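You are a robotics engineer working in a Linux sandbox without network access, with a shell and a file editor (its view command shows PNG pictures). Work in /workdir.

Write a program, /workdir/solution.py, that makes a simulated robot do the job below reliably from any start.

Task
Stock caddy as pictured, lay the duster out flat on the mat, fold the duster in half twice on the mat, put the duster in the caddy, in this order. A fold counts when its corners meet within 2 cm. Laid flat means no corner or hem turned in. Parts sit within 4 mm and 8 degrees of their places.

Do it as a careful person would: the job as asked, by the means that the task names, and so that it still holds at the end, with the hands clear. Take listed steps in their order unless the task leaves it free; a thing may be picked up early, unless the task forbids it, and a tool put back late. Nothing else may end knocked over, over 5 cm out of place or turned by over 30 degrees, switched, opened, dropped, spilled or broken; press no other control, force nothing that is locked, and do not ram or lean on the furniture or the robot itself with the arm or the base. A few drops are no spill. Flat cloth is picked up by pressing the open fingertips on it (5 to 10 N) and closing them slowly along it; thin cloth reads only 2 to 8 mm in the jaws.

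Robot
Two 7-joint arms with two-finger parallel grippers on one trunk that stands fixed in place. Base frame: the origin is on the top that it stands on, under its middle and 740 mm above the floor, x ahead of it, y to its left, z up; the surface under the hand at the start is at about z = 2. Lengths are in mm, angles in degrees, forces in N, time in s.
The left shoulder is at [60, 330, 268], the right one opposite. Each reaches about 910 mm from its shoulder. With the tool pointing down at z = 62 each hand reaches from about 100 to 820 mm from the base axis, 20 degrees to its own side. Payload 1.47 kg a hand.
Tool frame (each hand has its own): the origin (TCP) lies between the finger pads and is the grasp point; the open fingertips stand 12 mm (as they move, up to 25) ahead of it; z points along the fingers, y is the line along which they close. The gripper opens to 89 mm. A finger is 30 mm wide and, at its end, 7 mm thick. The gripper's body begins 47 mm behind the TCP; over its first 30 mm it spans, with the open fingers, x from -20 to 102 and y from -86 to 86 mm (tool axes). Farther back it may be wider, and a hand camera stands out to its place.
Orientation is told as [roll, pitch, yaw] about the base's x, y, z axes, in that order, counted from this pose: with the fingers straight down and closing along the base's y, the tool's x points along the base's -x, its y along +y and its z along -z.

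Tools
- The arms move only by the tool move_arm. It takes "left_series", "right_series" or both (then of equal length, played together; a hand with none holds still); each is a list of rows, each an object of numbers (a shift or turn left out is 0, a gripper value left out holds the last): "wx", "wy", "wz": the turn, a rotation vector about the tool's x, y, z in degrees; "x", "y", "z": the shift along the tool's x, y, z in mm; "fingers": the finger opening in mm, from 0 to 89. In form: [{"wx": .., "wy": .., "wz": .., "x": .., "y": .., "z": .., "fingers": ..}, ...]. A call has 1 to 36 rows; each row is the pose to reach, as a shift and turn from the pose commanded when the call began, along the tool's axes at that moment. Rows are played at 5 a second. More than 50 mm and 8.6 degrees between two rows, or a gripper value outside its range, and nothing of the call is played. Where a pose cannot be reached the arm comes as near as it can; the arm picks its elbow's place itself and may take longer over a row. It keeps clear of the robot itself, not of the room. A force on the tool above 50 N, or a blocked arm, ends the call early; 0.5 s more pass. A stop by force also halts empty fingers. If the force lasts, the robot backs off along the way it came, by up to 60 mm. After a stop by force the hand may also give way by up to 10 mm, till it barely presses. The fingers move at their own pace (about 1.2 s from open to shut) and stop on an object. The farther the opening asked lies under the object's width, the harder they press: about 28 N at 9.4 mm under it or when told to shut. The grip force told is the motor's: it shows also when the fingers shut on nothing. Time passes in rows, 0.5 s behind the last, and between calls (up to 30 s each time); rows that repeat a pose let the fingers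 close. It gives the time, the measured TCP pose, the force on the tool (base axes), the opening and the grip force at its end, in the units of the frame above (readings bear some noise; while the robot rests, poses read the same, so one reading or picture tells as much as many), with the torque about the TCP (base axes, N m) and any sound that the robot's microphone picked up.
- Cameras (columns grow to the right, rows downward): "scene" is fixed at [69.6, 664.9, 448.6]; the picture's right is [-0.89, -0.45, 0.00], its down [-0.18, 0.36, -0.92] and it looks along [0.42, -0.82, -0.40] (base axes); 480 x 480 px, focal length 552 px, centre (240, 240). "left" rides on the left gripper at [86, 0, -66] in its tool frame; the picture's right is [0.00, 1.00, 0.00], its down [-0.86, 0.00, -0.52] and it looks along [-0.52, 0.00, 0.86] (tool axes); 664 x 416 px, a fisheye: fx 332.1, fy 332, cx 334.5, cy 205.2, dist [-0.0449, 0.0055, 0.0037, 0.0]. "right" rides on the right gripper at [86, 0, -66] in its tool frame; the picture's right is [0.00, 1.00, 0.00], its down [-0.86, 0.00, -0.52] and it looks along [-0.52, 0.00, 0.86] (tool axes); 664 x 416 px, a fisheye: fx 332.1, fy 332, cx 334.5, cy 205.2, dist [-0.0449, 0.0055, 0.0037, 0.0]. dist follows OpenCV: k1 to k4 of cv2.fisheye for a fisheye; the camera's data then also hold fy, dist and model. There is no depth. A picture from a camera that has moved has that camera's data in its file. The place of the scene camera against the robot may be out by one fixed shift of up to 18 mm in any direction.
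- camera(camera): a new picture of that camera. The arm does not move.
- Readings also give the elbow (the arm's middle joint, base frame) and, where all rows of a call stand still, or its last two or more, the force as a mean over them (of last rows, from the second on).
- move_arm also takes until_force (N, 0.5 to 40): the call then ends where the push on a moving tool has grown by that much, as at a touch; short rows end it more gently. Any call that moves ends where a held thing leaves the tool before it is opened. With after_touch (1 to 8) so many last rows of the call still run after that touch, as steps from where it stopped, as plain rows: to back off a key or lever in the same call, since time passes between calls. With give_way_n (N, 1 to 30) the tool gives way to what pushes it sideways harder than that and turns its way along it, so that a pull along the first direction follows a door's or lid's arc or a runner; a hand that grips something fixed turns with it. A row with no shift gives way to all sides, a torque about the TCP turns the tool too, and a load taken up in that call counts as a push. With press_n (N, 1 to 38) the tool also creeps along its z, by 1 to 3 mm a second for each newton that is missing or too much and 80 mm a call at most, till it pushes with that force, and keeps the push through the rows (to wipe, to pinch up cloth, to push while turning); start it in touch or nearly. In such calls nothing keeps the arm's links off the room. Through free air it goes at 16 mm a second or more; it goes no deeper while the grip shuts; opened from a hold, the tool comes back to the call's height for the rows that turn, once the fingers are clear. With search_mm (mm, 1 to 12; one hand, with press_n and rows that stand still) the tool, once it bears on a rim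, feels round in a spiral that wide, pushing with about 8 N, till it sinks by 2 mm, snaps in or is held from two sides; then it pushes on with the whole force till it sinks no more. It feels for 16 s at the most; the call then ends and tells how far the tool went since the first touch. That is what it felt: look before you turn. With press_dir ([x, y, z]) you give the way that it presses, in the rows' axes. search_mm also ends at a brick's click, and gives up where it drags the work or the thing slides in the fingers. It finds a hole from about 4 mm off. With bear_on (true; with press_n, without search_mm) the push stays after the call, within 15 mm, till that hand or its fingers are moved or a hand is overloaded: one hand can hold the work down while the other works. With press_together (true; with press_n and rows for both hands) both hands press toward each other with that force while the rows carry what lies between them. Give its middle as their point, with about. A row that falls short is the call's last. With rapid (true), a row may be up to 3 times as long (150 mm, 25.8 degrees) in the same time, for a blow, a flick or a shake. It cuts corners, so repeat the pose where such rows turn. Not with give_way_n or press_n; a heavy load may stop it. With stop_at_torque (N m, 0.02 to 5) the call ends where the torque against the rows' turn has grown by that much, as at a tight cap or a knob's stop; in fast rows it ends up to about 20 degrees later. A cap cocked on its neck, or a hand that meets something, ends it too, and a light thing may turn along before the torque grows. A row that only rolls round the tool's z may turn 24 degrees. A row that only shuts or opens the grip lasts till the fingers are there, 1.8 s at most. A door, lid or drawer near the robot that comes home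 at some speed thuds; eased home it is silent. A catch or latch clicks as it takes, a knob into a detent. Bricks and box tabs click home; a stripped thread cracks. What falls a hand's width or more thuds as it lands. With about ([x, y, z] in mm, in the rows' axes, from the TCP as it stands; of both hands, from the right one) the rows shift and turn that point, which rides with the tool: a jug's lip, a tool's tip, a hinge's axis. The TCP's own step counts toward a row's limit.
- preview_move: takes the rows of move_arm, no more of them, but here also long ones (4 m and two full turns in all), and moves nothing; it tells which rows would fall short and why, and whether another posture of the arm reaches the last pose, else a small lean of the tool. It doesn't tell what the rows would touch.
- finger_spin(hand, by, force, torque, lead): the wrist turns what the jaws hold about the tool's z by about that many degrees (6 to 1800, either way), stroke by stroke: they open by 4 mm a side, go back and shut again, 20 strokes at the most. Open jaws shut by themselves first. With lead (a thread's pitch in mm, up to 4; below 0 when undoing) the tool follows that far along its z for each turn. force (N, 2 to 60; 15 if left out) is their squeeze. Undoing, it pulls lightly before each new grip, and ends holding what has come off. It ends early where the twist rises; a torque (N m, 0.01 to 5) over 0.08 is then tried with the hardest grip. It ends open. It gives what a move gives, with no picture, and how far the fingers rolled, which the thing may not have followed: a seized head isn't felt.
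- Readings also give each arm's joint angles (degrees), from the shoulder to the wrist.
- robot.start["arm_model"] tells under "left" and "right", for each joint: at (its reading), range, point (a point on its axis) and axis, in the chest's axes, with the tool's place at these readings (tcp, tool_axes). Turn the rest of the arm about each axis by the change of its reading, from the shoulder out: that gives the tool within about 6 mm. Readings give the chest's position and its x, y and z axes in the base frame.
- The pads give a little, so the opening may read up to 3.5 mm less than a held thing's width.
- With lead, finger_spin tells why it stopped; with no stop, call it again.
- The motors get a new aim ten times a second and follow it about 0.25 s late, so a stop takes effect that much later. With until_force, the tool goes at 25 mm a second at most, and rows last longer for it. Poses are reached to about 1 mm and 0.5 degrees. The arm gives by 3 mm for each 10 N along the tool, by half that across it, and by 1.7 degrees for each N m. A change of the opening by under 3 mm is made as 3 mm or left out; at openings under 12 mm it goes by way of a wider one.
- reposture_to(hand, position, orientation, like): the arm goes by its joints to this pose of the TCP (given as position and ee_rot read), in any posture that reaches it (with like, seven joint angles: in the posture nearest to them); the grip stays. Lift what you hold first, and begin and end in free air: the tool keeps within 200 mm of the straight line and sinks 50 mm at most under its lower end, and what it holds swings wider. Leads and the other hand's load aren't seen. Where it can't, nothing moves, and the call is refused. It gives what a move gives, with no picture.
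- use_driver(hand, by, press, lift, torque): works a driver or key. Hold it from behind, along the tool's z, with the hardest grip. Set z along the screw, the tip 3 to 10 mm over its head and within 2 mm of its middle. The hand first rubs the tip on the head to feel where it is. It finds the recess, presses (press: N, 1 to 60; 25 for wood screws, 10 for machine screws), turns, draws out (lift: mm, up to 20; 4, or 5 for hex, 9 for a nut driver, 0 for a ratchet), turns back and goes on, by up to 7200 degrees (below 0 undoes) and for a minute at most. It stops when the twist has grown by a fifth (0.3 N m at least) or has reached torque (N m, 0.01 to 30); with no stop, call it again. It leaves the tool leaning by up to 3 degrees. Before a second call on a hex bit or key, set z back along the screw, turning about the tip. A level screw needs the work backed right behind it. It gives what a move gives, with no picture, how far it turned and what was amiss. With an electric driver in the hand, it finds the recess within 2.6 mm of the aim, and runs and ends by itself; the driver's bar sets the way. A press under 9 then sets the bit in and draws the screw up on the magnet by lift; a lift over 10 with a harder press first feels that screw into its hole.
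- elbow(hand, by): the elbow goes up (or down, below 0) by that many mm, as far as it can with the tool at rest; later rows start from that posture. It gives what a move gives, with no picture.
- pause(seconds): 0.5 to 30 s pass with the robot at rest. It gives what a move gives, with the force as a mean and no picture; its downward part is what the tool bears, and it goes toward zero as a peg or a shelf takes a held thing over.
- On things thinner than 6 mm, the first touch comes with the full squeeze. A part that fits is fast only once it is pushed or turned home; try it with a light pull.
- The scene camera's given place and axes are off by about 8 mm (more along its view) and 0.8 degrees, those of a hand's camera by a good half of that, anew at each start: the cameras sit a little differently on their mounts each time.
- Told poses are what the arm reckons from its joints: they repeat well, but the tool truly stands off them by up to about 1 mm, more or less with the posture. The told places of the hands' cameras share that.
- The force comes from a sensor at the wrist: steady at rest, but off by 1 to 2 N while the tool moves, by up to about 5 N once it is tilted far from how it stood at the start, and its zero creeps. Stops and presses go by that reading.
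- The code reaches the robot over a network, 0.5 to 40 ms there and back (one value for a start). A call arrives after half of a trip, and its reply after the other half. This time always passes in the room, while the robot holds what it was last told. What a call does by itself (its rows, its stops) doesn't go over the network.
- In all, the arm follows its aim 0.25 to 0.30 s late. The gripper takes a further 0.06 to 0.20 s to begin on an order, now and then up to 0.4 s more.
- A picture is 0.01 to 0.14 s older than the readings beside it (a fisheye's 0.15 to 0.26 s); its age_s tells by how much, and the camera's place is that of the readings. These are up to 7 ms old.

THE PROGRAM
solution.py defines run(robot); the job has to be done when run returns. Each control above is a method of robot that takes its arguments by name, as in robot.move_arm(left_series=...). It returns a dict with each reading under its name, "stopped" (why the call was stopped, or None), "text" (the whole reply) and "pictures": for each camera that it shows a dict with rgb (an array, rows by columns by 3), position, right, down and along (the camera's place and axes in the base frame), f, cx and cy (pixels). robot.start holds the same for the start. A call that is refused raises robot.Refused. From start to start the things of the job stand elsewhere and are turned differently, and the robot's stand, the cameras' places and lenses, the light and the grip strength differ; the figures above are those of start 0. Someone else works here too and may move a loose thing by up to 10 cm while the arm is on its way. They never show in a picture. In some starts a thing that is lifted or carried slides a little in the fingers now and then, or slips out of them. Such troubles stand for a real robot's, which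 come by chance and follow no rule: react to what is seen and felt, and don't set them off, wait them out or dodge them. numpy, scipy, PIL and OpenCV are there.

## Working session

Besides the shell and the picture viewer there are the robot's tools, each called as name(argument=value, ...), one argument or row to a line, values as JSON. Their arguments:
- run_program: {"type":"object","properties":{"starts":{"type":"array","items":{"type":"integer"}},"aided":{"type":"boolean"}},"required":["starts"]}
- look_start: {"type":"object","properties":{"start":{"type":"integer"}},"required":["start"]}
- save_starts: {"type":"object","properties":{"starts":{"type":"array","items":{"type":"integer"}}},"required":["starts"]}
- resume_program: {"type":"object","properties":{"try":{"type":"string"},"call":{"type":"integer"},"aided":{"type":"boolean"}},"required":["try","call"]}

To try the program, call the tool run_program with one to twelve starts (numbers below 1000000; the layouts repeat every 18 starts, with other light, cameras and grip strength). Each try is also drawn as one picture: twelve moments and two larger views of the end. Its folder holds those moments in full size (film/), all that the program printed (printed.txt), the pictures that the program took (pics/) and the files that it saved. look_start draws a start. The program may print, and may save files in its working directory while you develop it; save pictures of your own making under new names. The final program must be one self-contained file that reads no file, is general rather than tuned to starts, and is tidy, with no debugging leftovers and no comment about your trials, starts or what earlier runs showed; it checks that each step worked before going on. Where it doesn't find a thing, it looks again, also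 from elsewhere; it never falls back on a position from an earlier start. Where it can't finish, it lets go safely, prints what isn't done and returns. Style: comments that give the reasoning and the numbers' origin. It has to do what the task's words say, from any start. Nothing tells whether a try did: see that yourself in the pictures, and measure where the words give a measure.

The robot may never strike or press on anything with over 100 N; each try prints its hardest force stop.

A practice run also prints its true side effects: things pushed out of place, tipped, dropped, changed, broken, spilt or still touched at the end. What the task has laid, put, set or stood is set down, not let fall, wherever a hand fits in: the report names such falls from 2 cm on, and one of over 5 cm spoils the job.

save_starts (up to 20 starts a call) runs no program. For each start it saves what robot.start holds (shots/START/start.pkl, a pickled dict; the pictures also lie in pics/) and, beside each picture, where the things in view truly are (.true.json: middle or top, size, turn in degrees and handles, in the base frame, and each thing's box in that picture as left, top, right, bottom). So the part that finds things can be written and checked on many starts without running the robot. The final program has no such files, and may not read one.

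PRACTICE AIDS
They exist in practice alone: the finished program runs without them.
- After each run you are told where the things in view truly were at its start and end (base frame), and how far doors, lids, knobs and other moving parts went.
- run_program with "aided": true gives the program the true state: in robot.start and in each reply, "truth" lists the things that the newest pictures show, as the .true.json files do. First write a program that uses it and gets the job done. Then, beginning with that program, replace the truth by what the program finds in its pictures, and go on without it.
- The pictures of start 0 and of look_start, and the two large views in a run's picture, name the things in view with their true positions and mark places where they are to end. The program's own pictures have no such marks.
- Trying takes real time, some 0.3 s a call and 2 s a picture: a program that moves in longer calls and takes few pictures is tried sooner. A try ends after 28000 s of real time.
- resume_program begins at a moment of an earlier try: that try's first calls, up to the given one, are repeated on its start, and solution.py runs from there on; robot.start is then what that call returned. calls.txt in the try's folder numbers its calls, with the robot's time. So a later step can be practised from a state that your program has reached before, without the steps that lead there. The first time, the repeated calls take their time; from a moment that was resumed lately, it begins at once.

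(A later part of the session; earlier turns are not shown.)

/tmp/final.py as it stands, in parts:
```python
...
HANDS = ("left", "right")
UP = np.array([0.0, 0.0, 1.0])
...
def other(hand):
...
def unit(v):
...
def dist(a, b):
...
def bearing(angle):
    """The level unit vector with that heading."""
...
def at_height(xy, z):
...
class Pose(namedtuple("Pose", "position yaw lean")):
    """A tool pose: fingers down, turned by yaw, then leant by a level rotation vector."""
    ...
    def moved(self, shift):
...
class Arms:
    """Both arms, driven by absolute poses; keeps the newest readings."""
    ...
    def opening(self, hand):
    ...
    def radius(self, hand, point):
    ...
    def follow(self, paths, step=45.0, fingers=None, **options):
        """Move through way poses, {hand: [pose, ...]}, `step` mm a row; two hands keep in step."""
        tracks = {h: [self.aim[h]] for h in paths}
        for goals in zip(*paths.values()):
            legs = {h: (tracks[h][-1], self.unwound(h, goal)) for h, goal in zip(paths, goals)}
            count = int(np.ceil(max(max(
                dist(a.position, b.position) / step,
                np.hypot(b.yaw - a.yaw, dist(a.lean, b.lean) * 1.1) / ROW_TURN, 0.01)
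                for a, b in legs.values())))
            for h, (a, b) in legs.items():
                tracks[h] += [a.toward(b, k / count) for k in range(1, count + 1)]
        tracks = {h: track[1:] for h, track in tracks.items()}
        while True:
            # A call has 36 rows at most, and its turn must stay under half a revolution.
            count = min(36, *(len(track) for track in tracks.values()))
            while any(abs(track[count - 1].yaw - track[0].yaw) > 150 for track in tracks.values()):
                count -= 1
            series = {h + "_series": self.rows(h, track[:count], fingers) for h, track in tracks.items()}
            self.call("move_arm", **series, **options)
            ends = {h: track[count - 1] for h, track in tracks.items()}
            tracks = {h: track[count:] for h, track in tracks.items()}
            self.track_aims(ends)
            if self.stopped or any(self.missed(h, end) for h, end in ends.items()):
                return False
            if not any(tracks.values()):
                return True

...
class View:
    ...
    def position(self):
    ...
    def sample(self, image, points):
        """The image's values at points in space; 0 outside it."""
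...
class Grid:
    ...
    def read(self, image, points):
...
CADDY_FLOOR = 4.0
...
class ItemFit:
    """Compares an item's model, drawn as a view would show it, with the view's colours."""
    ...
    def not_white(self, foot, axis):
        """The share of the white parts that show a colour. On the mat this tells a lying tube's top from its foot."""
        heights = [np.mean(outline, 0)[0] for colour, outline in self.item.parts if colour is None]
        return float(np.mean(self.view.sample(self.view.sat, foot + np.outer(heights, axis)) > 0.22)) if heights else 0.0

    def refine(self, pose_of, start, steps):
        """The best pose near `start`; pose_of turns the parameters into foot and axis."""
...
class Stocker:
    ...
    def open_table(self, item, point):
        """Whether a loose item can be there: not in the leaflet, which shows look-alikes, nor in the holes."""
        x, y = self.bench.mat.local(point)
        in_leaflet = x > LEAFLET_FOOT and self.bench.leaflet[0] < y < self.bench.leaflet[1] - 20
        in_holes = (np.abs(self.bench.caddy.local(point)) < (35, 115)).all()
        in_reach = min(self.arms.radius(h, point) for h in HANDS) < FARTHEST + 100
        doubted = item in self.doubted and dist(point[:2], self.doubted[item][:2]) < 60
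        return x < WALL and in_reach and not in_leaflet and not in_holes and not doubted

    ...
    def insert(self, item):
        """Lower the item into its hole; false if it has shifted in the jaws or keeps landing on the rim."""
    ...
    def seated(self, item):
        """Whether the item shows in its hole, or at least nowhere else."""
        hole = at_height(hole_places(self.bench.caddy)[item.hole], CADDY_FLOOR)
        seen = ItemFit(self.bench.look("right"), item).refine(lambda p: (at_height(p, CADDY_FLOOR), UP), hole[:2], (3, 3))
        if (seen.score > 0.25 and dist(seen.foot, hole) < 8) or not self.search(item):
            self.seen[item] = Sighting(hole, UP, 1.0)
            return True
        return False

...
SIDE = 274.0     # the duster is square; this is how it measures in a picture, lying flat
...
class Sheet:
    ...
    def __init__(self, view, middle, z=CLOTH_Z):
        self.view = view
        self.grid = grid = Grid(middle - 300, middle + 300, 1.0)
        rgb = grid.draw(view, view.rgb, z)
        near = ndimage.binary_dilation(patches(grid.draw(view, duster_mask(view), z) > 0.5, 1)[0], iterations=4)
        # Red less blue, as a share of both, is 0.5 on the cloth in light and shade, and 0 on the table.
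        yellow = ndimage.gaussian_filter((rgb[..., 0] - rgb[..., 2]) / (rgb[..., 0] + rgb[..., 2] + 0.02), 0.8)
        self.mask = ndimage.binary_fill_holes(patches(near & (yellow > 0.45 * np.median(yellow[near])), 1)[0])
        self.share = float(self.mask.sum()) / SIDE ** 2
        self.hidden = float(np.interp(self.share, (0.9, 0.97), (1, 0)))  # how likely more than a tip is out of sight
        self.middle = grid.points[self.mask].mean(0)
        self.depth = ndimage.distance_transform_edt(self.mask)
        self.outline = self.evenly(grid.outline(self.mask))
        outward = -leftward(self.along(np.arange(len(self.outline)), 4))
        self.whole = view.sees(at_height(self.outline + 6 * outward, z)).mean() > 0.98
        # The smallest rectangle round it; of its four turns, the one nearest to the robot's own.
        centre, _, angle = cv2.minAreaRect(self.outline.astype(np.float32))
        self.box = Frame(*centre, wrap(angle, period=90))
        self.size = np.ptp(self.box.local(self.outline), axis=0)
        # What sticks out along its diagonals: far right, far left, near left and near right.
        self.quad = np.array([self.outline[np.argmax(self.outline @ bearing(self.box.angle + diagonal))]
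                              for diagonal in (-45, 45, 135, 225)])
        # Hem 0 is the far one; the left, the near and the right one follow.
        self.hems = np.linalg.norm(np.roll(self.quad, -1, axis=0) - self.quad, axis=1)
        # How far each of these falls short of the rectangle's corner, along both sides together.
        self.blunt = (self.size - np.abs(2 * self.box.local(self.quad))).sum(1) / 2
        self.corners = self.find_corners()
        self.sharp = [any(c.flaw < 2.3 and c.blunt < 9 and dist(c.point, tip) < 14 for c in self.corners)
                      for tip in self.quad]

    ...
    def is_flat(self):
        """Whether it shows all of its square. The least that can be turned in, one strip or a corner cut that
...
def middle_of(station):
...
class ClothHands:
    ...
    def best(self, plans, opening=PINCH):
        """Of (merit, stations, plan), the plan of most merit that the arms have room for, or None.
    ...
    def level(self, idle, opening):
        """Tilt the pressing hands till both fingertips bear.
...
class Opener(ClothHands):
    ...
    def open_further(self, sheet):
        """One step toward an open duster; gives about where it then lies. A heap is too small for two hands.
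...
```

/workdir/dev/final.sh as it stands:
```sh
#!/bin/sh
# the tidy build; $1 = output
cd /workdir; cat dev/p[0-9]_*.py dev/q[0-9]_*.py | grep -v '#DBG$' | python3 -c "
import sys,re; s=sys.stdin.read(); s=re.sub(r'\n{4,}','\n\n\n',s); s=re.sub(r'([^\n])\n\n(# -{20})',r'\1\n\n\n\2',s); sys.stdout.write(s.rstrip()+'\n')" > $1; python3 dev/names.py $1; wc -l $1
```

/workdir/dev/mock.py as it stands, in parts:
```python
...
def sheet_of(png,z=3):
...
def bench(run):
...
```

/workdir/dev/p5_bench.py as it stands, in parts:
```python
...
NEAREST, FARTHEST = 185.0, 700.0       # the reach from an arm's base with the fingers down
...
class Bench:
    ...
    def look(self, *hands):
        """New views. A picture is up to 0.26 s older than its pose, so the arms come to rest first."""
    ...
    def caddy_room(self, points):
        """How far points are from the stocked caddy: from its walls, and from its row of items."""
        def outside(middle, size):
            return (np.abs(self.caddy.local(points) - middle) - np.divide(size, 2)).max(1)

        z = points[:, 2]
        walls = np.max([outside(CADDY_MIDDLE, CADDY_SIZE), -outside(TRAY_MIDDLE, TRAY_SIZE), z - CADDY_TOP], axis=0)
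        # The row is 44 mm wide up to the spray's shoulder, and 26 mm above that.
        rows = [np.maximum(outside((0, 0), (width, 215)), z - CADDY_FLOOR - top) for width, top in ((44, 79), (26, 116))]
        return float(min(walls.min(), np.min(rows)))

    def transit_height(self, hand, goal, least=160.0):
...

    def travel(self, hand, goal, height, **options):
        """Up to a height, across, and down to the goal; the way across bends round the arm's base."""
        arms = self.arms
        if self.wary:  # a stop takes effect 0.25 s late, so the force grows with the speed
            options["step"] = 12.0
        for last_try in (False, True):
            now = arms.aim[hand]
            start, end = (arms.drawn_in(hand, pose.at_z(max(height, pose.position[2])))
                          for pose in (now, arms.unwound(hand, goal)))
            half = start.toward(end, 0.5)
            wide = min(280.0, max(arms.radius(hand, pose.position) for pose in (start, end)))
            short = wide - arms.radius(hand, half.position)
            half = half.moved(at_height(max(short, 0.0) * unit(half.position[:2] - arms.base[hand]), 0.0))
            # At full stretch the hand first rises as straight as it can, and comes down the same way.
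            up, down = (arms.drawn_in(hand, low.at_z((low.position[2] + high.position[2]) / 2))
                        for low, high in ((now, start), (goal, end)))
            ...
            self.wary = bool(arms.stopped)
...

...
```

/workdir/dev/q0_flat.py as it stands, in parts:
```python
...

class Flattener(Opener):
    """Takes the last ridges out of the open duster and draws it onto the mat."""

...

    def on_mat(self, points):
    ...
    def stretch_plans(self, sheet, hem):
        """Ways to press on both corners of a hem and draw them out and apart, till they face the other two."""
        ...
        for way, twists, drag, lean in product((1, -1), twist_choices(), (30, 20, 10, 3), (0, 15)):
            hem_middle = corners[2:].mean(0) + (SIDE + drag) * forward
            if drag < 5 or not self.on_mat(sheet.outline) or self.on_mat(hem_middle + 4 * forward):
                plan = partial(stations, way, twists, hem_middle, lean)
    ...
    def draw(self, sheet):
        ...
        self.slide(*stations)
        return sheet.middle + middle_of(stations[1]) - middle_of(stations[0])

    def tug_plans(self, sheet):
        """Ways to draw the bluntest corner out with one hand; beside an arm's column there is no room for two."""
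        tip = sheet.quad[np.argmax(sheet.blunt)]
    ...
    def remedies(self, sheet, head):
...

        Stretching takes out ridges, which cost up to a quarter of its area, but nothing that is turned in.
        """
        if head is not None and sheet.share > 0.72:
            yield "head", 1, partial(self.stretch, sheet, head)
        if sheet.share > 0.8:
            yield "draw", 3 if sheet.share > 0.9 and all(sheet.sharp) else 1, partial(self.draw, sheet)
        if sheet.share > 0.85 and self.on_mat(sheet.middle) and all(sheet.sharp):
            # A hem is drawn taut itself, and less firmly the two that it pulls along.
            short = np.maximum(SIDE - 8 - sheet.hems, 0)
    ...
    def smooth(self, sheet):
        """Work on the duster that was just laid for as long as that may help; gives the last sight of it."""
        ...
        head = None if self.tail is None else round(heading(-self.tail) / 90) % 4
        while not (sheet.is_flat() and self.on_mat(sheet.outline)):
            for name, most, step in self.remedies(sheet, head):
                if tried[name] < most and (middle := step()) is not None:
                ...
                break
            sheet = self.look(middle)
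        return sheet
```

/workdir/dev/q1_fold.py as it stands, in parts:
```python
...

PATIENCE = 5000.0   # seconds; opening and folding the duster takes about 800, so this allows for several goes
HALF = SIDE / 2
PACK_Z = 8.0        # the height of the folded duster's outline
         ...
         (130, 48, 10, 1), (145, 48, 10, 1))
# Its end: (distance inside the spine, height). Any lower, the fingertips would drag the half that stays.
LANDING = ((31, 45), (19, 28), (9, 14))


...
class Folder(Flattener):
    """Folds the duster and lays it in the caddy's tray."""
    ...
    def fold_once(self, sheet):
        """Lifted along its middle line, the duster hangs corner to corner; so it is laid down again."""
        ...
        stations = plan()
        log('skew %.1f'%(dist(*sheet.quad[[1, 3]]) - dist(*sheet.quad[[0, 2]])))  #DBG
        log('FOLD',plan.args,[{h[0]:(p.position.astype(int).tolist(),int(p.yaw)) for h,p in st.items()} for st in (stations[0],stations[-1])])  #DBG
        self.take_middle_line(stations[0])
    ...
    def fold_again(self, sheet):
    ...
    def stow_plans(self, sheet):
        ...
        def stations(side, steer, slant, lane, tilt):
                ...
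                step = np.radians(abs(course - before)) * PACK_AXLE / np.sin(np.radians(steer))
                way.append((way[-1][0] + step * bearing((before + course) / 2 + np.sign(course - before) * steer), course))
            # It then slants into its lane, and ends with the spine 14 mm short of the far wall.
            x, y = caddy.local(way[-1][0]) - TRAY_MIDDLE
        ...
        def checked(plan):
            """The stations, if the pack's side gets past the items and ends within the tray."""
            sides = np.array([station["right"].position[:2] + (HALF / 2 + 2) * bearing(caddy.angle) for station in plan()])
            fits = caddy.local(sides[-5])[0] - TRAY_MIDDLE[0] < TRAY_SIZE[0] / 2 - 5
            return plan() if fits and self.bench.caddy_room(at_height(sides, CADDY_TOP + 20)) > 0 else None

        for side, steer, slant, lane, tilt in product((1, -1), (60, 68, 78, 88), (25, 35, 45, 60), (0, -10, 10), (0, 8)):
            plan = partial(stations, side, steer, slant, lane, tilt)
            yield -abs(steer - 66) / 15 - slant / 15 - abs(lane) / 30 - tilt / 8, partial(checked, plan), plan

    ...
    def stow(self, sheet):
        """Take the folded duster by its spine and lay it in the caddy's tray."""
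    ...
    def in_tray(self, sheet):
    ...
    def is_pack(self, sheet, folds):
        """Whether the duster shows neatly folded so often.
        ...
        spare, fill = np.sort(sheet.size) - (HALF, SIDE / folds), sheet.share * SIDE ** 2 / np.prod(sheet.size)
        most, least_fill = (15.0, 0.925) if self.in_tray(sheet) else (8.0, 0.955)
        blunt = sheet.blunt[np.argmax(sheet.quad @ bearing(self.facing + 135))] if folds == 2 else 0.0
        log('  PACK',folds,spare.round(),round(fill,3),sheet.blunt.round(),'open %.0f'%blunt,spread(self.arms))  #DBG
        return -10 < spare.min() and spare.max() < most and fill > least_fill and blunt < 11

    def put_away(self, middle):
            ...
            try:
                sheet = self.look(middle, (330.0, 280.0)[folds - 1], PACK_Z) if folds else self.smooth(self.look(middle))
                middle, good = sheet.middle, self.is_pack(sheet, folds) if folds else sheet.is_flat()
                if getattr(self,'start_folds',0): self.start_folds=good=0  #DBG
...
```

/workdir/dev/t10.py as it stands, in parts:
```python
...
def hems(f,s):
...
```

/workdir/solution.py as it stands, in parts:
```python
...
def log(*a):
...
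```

```bash
cd /workdir && python3 - <<'E'
def sub(f,a,b):
    s=open(f).read(); assert s.count(a)==1,(f,a,s.count(a)); open(f,'w').write(s.replace(a,b))
sub('dev/p6_stock.py','''        """Whether a loose item can be there: not in the leaflet, which shows look-alikes, nor in the holes."""''',
'''        """Whether a loose item can be there; the leaflet and the robot's own parts show look-alikes."""''')
sub('dev/p6_stock.py','''        in_reach = min(self.arms.radius(h, point) for h in HANDS) < FARTHEST + 100''','''        in_reach = point[0] > 50 and min(self.arms.radius(h, point) for h in HANDS) < FARTHEST + 100''')
sub('dev/p6_stock.py','''        seen = ItemFit(self.bench.look("right"), item).refine(lambda p: (at_height(p, CADDY_FLOOR), UP), hole[:2], (3, 3))
''','''        fit = ItemFit(self.bench.look("right"), item)
        seen = fit.refine(lambda p: (at_height(p, CADDY_FLOOR), UP), hole[:2], (3, 3))
''')
sub('dev/p4_items.py','''        return float(np.mean(self.view.sample(self.view.sat, foot + np.outer(heights, axis)) > 0.22)) if heights else 0.0
''','''        if not heights:
            return 0.0
        return float(np.mean(self.view.sample(self.view.sat, foot + np.outer(heights, axis)) > 0.22))
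''')
p='dev/p5_bench.py'
sub(p,'''        rows = [np.maximum(outside((0, 0), (width, 215)), z - CADDY_FLOOR - top) for width, top in ((44, 79), (26, 116))]
''','''        rows = [np.maximum(outside((0, 0), (width, 215)), z - CADDY_FLOOR - top)
                for width, top in ((44, 79), (26, 116))]
''')
sub(p,'''    def travel(self, hand, goal, height, **options):''','''    def back_off(self, hand):
        """Beside the other arm's column a wrist can't rise past its shoulder; so the hand first comes out level."""
        now = self.arms.aim[hand]
        offset = now.position[:2] - self.arms.base[other(hand)]
        if (short := 235 - np.linalg.norm(offset)) > 5 and now.position[2] > 100:
            self.arms.follow({hand: [now.moved(at_height(short * unit(offset + (100, 0)), 0.0))]}, step=20.0)

    def travel(self, hand, goal, height, **options):''')
sub(p,'''        for last_try in (False, True):
            now = arms.aim[hand]
''','''        for last_try in (False, True):
            self.back_off(hand)
            now = arms.aim[hand]
''')
sub('dev/p7_sheet.py','''        # How far each of these falls short of the rectangle's corner, along both sides together.
''','''        # How much longer the diagonal from the far right is than the other.
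        self.skew = dist(*self.quad[[0, 2]]) - dist(*self.quad[[1, 3]])
        # How far each corner falls short of the rectangle's, along both sides together.
''')
p='dev/q0_flat.py'
sub(p,'''class Flattener(Opener):''','''# In the second fold the inner layer has the shorter way, and comes out about 10 mm too long. So the flat duster is
# sheared by half of that; it keeps the shear, and after the first fold its upper layer lies so much to the left.
SHEAR = 5.0
GOOD_SKEW = (1.5, 14.0)  # round the 7 mm by which that shear makes the diagonals differ


class Flattener(Opener):''')
sub(p,'''(SIDE + drag) * forward
''','''(SIDE + drag) * forward + SHEAR * along * (1 if hem % 2 else -1)
''')
sub(p,'''        Stretching takes out ridges, which cost up to a quarter of its area, but nothing that is turned in.
        """
''','''        Stretching takes out ridges, which cost up to a quarter of its area, but nothing that is turned in.
        """
        if sheet.is_flat() and self.on_mat(sheet.outline):
            if not GOOD_SKEW[0] < sheet.skew < GOOD_SKEW[1]:
                for hem in (1, 0):
                    yield ("shear", hem), 1, partial(self.stretch, sheet, hem)
            return
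''')
sub(p,'''        while not (sheet.is_flat() and self.on_mat(sheet.outline)):
''','''        while True:
''')
sub(p,'''            else:
                break
            sheet = self.look(middle)
        return sheet
''','''            else:
                return sheet
            sheet = self.look(middle)
''')
q='dev/q1_fold.py'
sub(q,"PATIENCE = 5000.0   # seconds; opening and folding the duster takes about 800, so this allows for several goes",
      "PATIENCE = 6000.0   # seconds; opening and folding the duster takes about 600, so this allows for several goes")
sub(q,'''# Its end: (distance inside the spine, height). Any lower, the fingertips would drag the half that stays.
LANDING = ((31, 45), (19, 28), (9, 14))''','''# Its end: (distance inside the spine, height). Any lower, the fingertips would drag the half that stays.
# The half that is led ends 4 mm short of flush, since stowing draws the upper layers toward the spine.
LANDING = ((33, 45), (22, 28), (13, 14))''')
sub(q,'''        most, least_fill = (15.0, 0.925) if self.in_tray(sheet) else (8.0, 0.955)
''','''        most, least_fill = (15.0, 0.925) if self.in_tray(sheet) else (8.0, 0.955 if folds == 1 else 0.94)
''')
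sub(q,"and blunt < 11","and blunt < 13")
sub(q,'''                way.append((way[-1][0] + step * bearing((before + course) / 2 + np.sign(course - before) * steer), course))
''','''                toward = bearing((before + course) / 2 + np.sign(course - before) * steer)
                way.append((way[-1][0] + step * toward, course))
''')
sub(q,'''            sides = np.array([station["right"].position[:2] + (HALF / 2 + 2) * bearing(caddy.angle) for station in plan()])
''','''            sides = np.array([middle_of(station) for station in plan()]) + (HALF / 2 + 2) * bearing(caddy.angle)
''')
sub(q,'''        for side, steer, slant, lane, tilt in product((1, -1), (60, 68, 78, 88), (25, 35, 45, 60), (0, -10, 10), (0, 8)):
''','''        for side, steer, slant, lane, tilt in product((1, -1), (60, 68, 78, 88), (25, 35, 45, 60),
                                                      (0, -10, 10), (0, 8)):
''')
sub(q,'''                sheet = self.look(middle, (330.0, 280.0)[folds - 1], PACK_Z) if folds else self.smooth(self.look(middle))
''','''                sheet = self.look(middle, 380.0 - 50 * folds, PACK_Z) if folds else self.smooth(self.look(middle))
''')
sub(q,"        log('skew %.1f'%(dist(*sheet.quad[[1, 3]]) - dist(*sheet.quad[[0, 2]])))  #DBG\n","")
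# the harness for practice: a log and a wall-clock limit, appended to the tidy build
open('dev/harness.py','w').write('''

# ---- practice harness: logs, and ends a try at a wall-clock limit ----
import time, traceback, pickle
_T0 = time.time(); _CAP = 6700; _A = []
np.set_printoptions(precision=1, suppress=True, linewidth=250, legacy="1.25")
class _TimeUp(BaseException): pass
def _log(*a):
    with open("log.txt", "a") as f: print("[%4.0f t %4.0f]" % (time.time() - _T0, _A[0].reading["t"] if _A else 0), *a, file=f)
def _wrap(cls, name, say):
    inner = getattr(cls, name)
    def outer(self, *a, **k):
        try: r = inner(self, *a, **k)
        except Trouble as why:
            _log("!", name, why); raise
        try: _log(name, say(self, r, *a))
        except Exception as e: _log(name, "logfail", e)
        return r
    setattr(cls, name, outer)
_call = Arms.call
def _timed(self, control, **k):
    _A[:] = [self]
    if time.time() - _T0 > _CAP: raise _TimeUp
    return _call(self, control, **k)
Arms.call = _timed
_op = lambda s: [s.arms.opening(h) for h in HANDS]
_wrap(ClothHands, "look", lambda s, r, *a: "%.2f flat %s skew %.1f hems %s blunt %s box %s size %s" % (r.share, r.is_flat(), r.skew, r.hems.round(), r.blunt.round(), np.array(r.box).round(), r.size.round()))
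_wrap(ClothHands, "shut", lambda s, r, *a: _op(s))
_wrap(Flattener, "stretch", lambda s, r, sh, hem: (hem, r is not None))
for _c, _n in ((Flattener, "draw"), (Flattener, "tug"), (Opener, "trail"), (Opener, "unfold"), (Folder, "fold_once"), (Folder, "fold_again"), (Folder, "stow"), (Folder, "put_away"), (Stocker, "stock")):
    _wrap(_c, _n, lambda s, r, *a: r is not None)
_wrap(Opener, "lay", lambda s, r, pair, way, course, sh: (way, course))
_wrap(Folder, "reaches", lambda s, r, *a: r)
_wrap(Folder, "is_pack", lambda s, r, sh, folds: "%d %s spare %s fill %.3f blunt %s" % (folds, r, (np.sort(sh.size) - (HALF, SIDE / folds)).round(), sh.share * SIDE ** 2 / np.prod(sh.size), sh.blunt.round(1)))
_wrap(Bench, "survey", lambda s, r: (pickle.dump((s.mounts, tuple(s.mat), tuple(s.caddy)), open("state.pkl", "wb")), np.array(s.mat)))
_run = run
def run(robot):
    try: _run(robot)
    except _TimeUp: _log("TIMEUP"); print("Cut off at the practice time limit")
    except Exception: _log("CRASH", traceback.format_exc()[-1200:]); raise
''')
E
sh dev/final.sh dev/final.py; cat dev/final.py dev/harness.py > solution.py; python3 -m py_compile solution.py
cat > /tmp/t3.py <<'E'
import sys; sys.path.insert(0,'dev')
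from mock import *
import subprocess,re
for run in sys.argv[1:]:
    b=bench(run); f=S.Folder(b)
    L=re.findall(r'LOOK ([\d.]+) t (\d+)',open(f'runs/{run}/log.txt',errors='ignore').read())
    k=next(i for i,(s,t) in enumerate(L) if i and .47<float(s)<.52 and float(L[i-1][0])>.95)
    pics=subprocess.run(['python3','dev/looks.py',run,L[k-1][1],L[k][1],L[k+1][1],L[1][1]],capture_output=True,text=True).stdout.split()
    sh=[sheet_of(p) for p in pics]
    f.reaches=lambda st:np.full(4,137.)
    f.look=lambda *a:sh[0]
    def attempt(name,fn):
        t=time.time()
        try: r=fn(); r='none' if r is None else 'ok'
        except S.Trouble as why: r=str(why)
        print(run,np.round(b.mat),name,r,'%.1fs'%(time.time()-t),flush=True)
    print('skew',sh[0].skew,sh[0].quad.tolist())
    for hem in (1,0):
        p=f.best(f.stretch_plans(sh[0],hem),0.); print(hem,p and [{h[0]:q.position[:2].round().tolist() for h,q in st.items()} for st in p()])
    attempt('smooth',lambda:f.smooth(sh[0])); attempt('fold1',lambda:f.fold_once(sh[0])); attempt('fold2',lambda:f.fold_again(sh[1])); print(f.is_pack(sh[2],2))
    b.arms.robot.thick=4; attempt('stow',lambda:f.stow(sh[2])); b.arms.robot.thick=2.2
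    attempt('open',lambda:f.open_further(sh[3])); attempt('down',f.set_down)
    b.arms.aim['left']=S.Pose([102,-174,132],172); b.back_off('left'); print(b.arms.aim['left'])
E
cd /workdir; (timeout 80 python3 /tmp/t3.py 090_start39 090_start23 > /tmp/o1 2>&1 &); timeout 80 python3 /tmp/t3.py 085_start27 090_start32 > /tmp/o2 2>&1; sleep 4; cat /tmp/o1 /tmp/o2; rm -f log.txt
```

```text
undefined set()
unused {'run'}
attrs unused set()
attrs unknown {'_replace'}
long []
2402 dev/final.py
skew -7.477089599781721 [[433.2051249554022, -321.2111835835756], [448.37234862392773, -57.73701597133701], [181.9993030918076, -45.43257498527949], [164.0185175971967, -310.59172882969665]]
1 None
0 [{'l': [443.0, -72.0], 'r': [430.0, -307.0]}, {'l': [458.0, -74.0], 'r': [440.0, -329.0]}]
090_start39 [ 298. -200.   -0.] smooth ok 0.2s
090_start39 [ 298. -200.   -0.] fold1 ok 0.3s
090_start39 [ 298. -200.   -0.] fold2 ok 0.0s
True
090_start39 [ 298. -200.   -0.] stow ok 1.6s
090_start39 [ 298. -200.   -0.] open ok 0.9s
090_start39 [ 298. -200.   -0.] down none 0.0s
Pose(position=array([ 151.4, -119.7,  132. ]), yaw=172.0, lean=array([0., 0.]))
skew -8.030122027170705 [[477.00515601520084, -375.57519832158334], [488.51325622828057, -110.8072615506318], [225.49034291232715, -106.10748885086845], [210.99344906692713, -365.44374091352853]]
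1 [{'l': [472.0, -115.0], 'r': [240.0, -111.0]}, {'l': [477.0, -98.0], 'r': [222.0, -89.0]}]
0 [{'l': [485.0, -127.0], 'r': [474.0, -362.0]}, {'l': [512.0, -129.0], 'r': [497.0, -385.0]}]
090_start23 [ 347. -250.   -0.] smooth ok 0.1s
090_start23 [ 347. -250.   -0.] fold1 ok 0.3s
090_start23 [ 347. -250.   -0.] fold2 ok 0.1s
False
090_start23 [ 347. -250.   -0.] stow ok 1.4s
090_start23 [ 347. -250.   -0.] open ok 4.5s
090_start23 [ 347. -250.   -0.] down none 0.0s
Pose(position=array([ 151.4, -119.7,  132. ]), yaw=172.0, lean=array([0., 0.]))
skew -3.7402330333292184 [[405.0939361398629, -314.6290588205024], [408.6656756787909, -45.35332397567824], [143.0738815974411, -41.781300518384874], [133.62819106636977, -310.49203535547844]]
1 None
0 [{'l': [404.0, -60.0], 'r': [399.0, -301.0]}, {'l': [413.0, -63.0], 'r': [404.0, -319.0]}]
085_start27 [ 248. -202.    0.] smooth ok 0.1s
085_start27 [ 248. -202.    0.] fold1 ok 0.9s
085_start27 [ 248. -202.    0.] fold2 ok 0.0s
False
085_start27 [ 248. -202.    0.] stow ok 2.5s
085_start27 [ 248. -202.    0.] open ok 4.6s
085_start27 [ 248. -202.    0.] down none 0.0s
Pose(position=array([ 151.4, -119.7,  132. ]), yaw=172.0, lean=array([0., 0.]))
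skew -8.97415471269619 [[485.95037676666794, -274.5540608866331], [495.7385055735447, -15.46982314779833], [233.36683188542386, -5.263543098433313], [216.96799810306968, -271.02815375112607]]
1 [{'l': [248.0, -11.0], 'r': [482.0, -19.0]}, {'l': [222.0, 6.0], 'r': [478.0, 3.0]}]
0 [{'l': [490.0, -26.0], 'r': [481.0, -260.0]}, {'l': [509.0, -32.0], 'r': [493.0, -288.0]}]
090_start32 [ 348. -151.   -0.] smooth ok 0.1s
090_start32 [ 348. -151.   -0.] fold1 ok 0.3s
090_start32 [ 348. -151.   -0.] fold2 ok 0.1s
False
090_start32 [ 348. -151.   -0.] stow ok 1.3s
090_start32 [ 348. -151.   -0.] open ok 3.6s
090_start32 [ 348. -151.   -0.] down none 0.0s
Pose(position=array([ 151.4, -119.7,  132. ]), yaw=172.0, lean=array([0., 0.]))
```

```bash
cd /workdir && sed -i 's/_CAP = 6700/_CAP = 7150/' dev/harness.py && cat dev/final.py dev/harness.py > solution.py && python3 -m py_compile solution.py && cp dev/final.py dev/final_B.py
```

```text
(no output)
```

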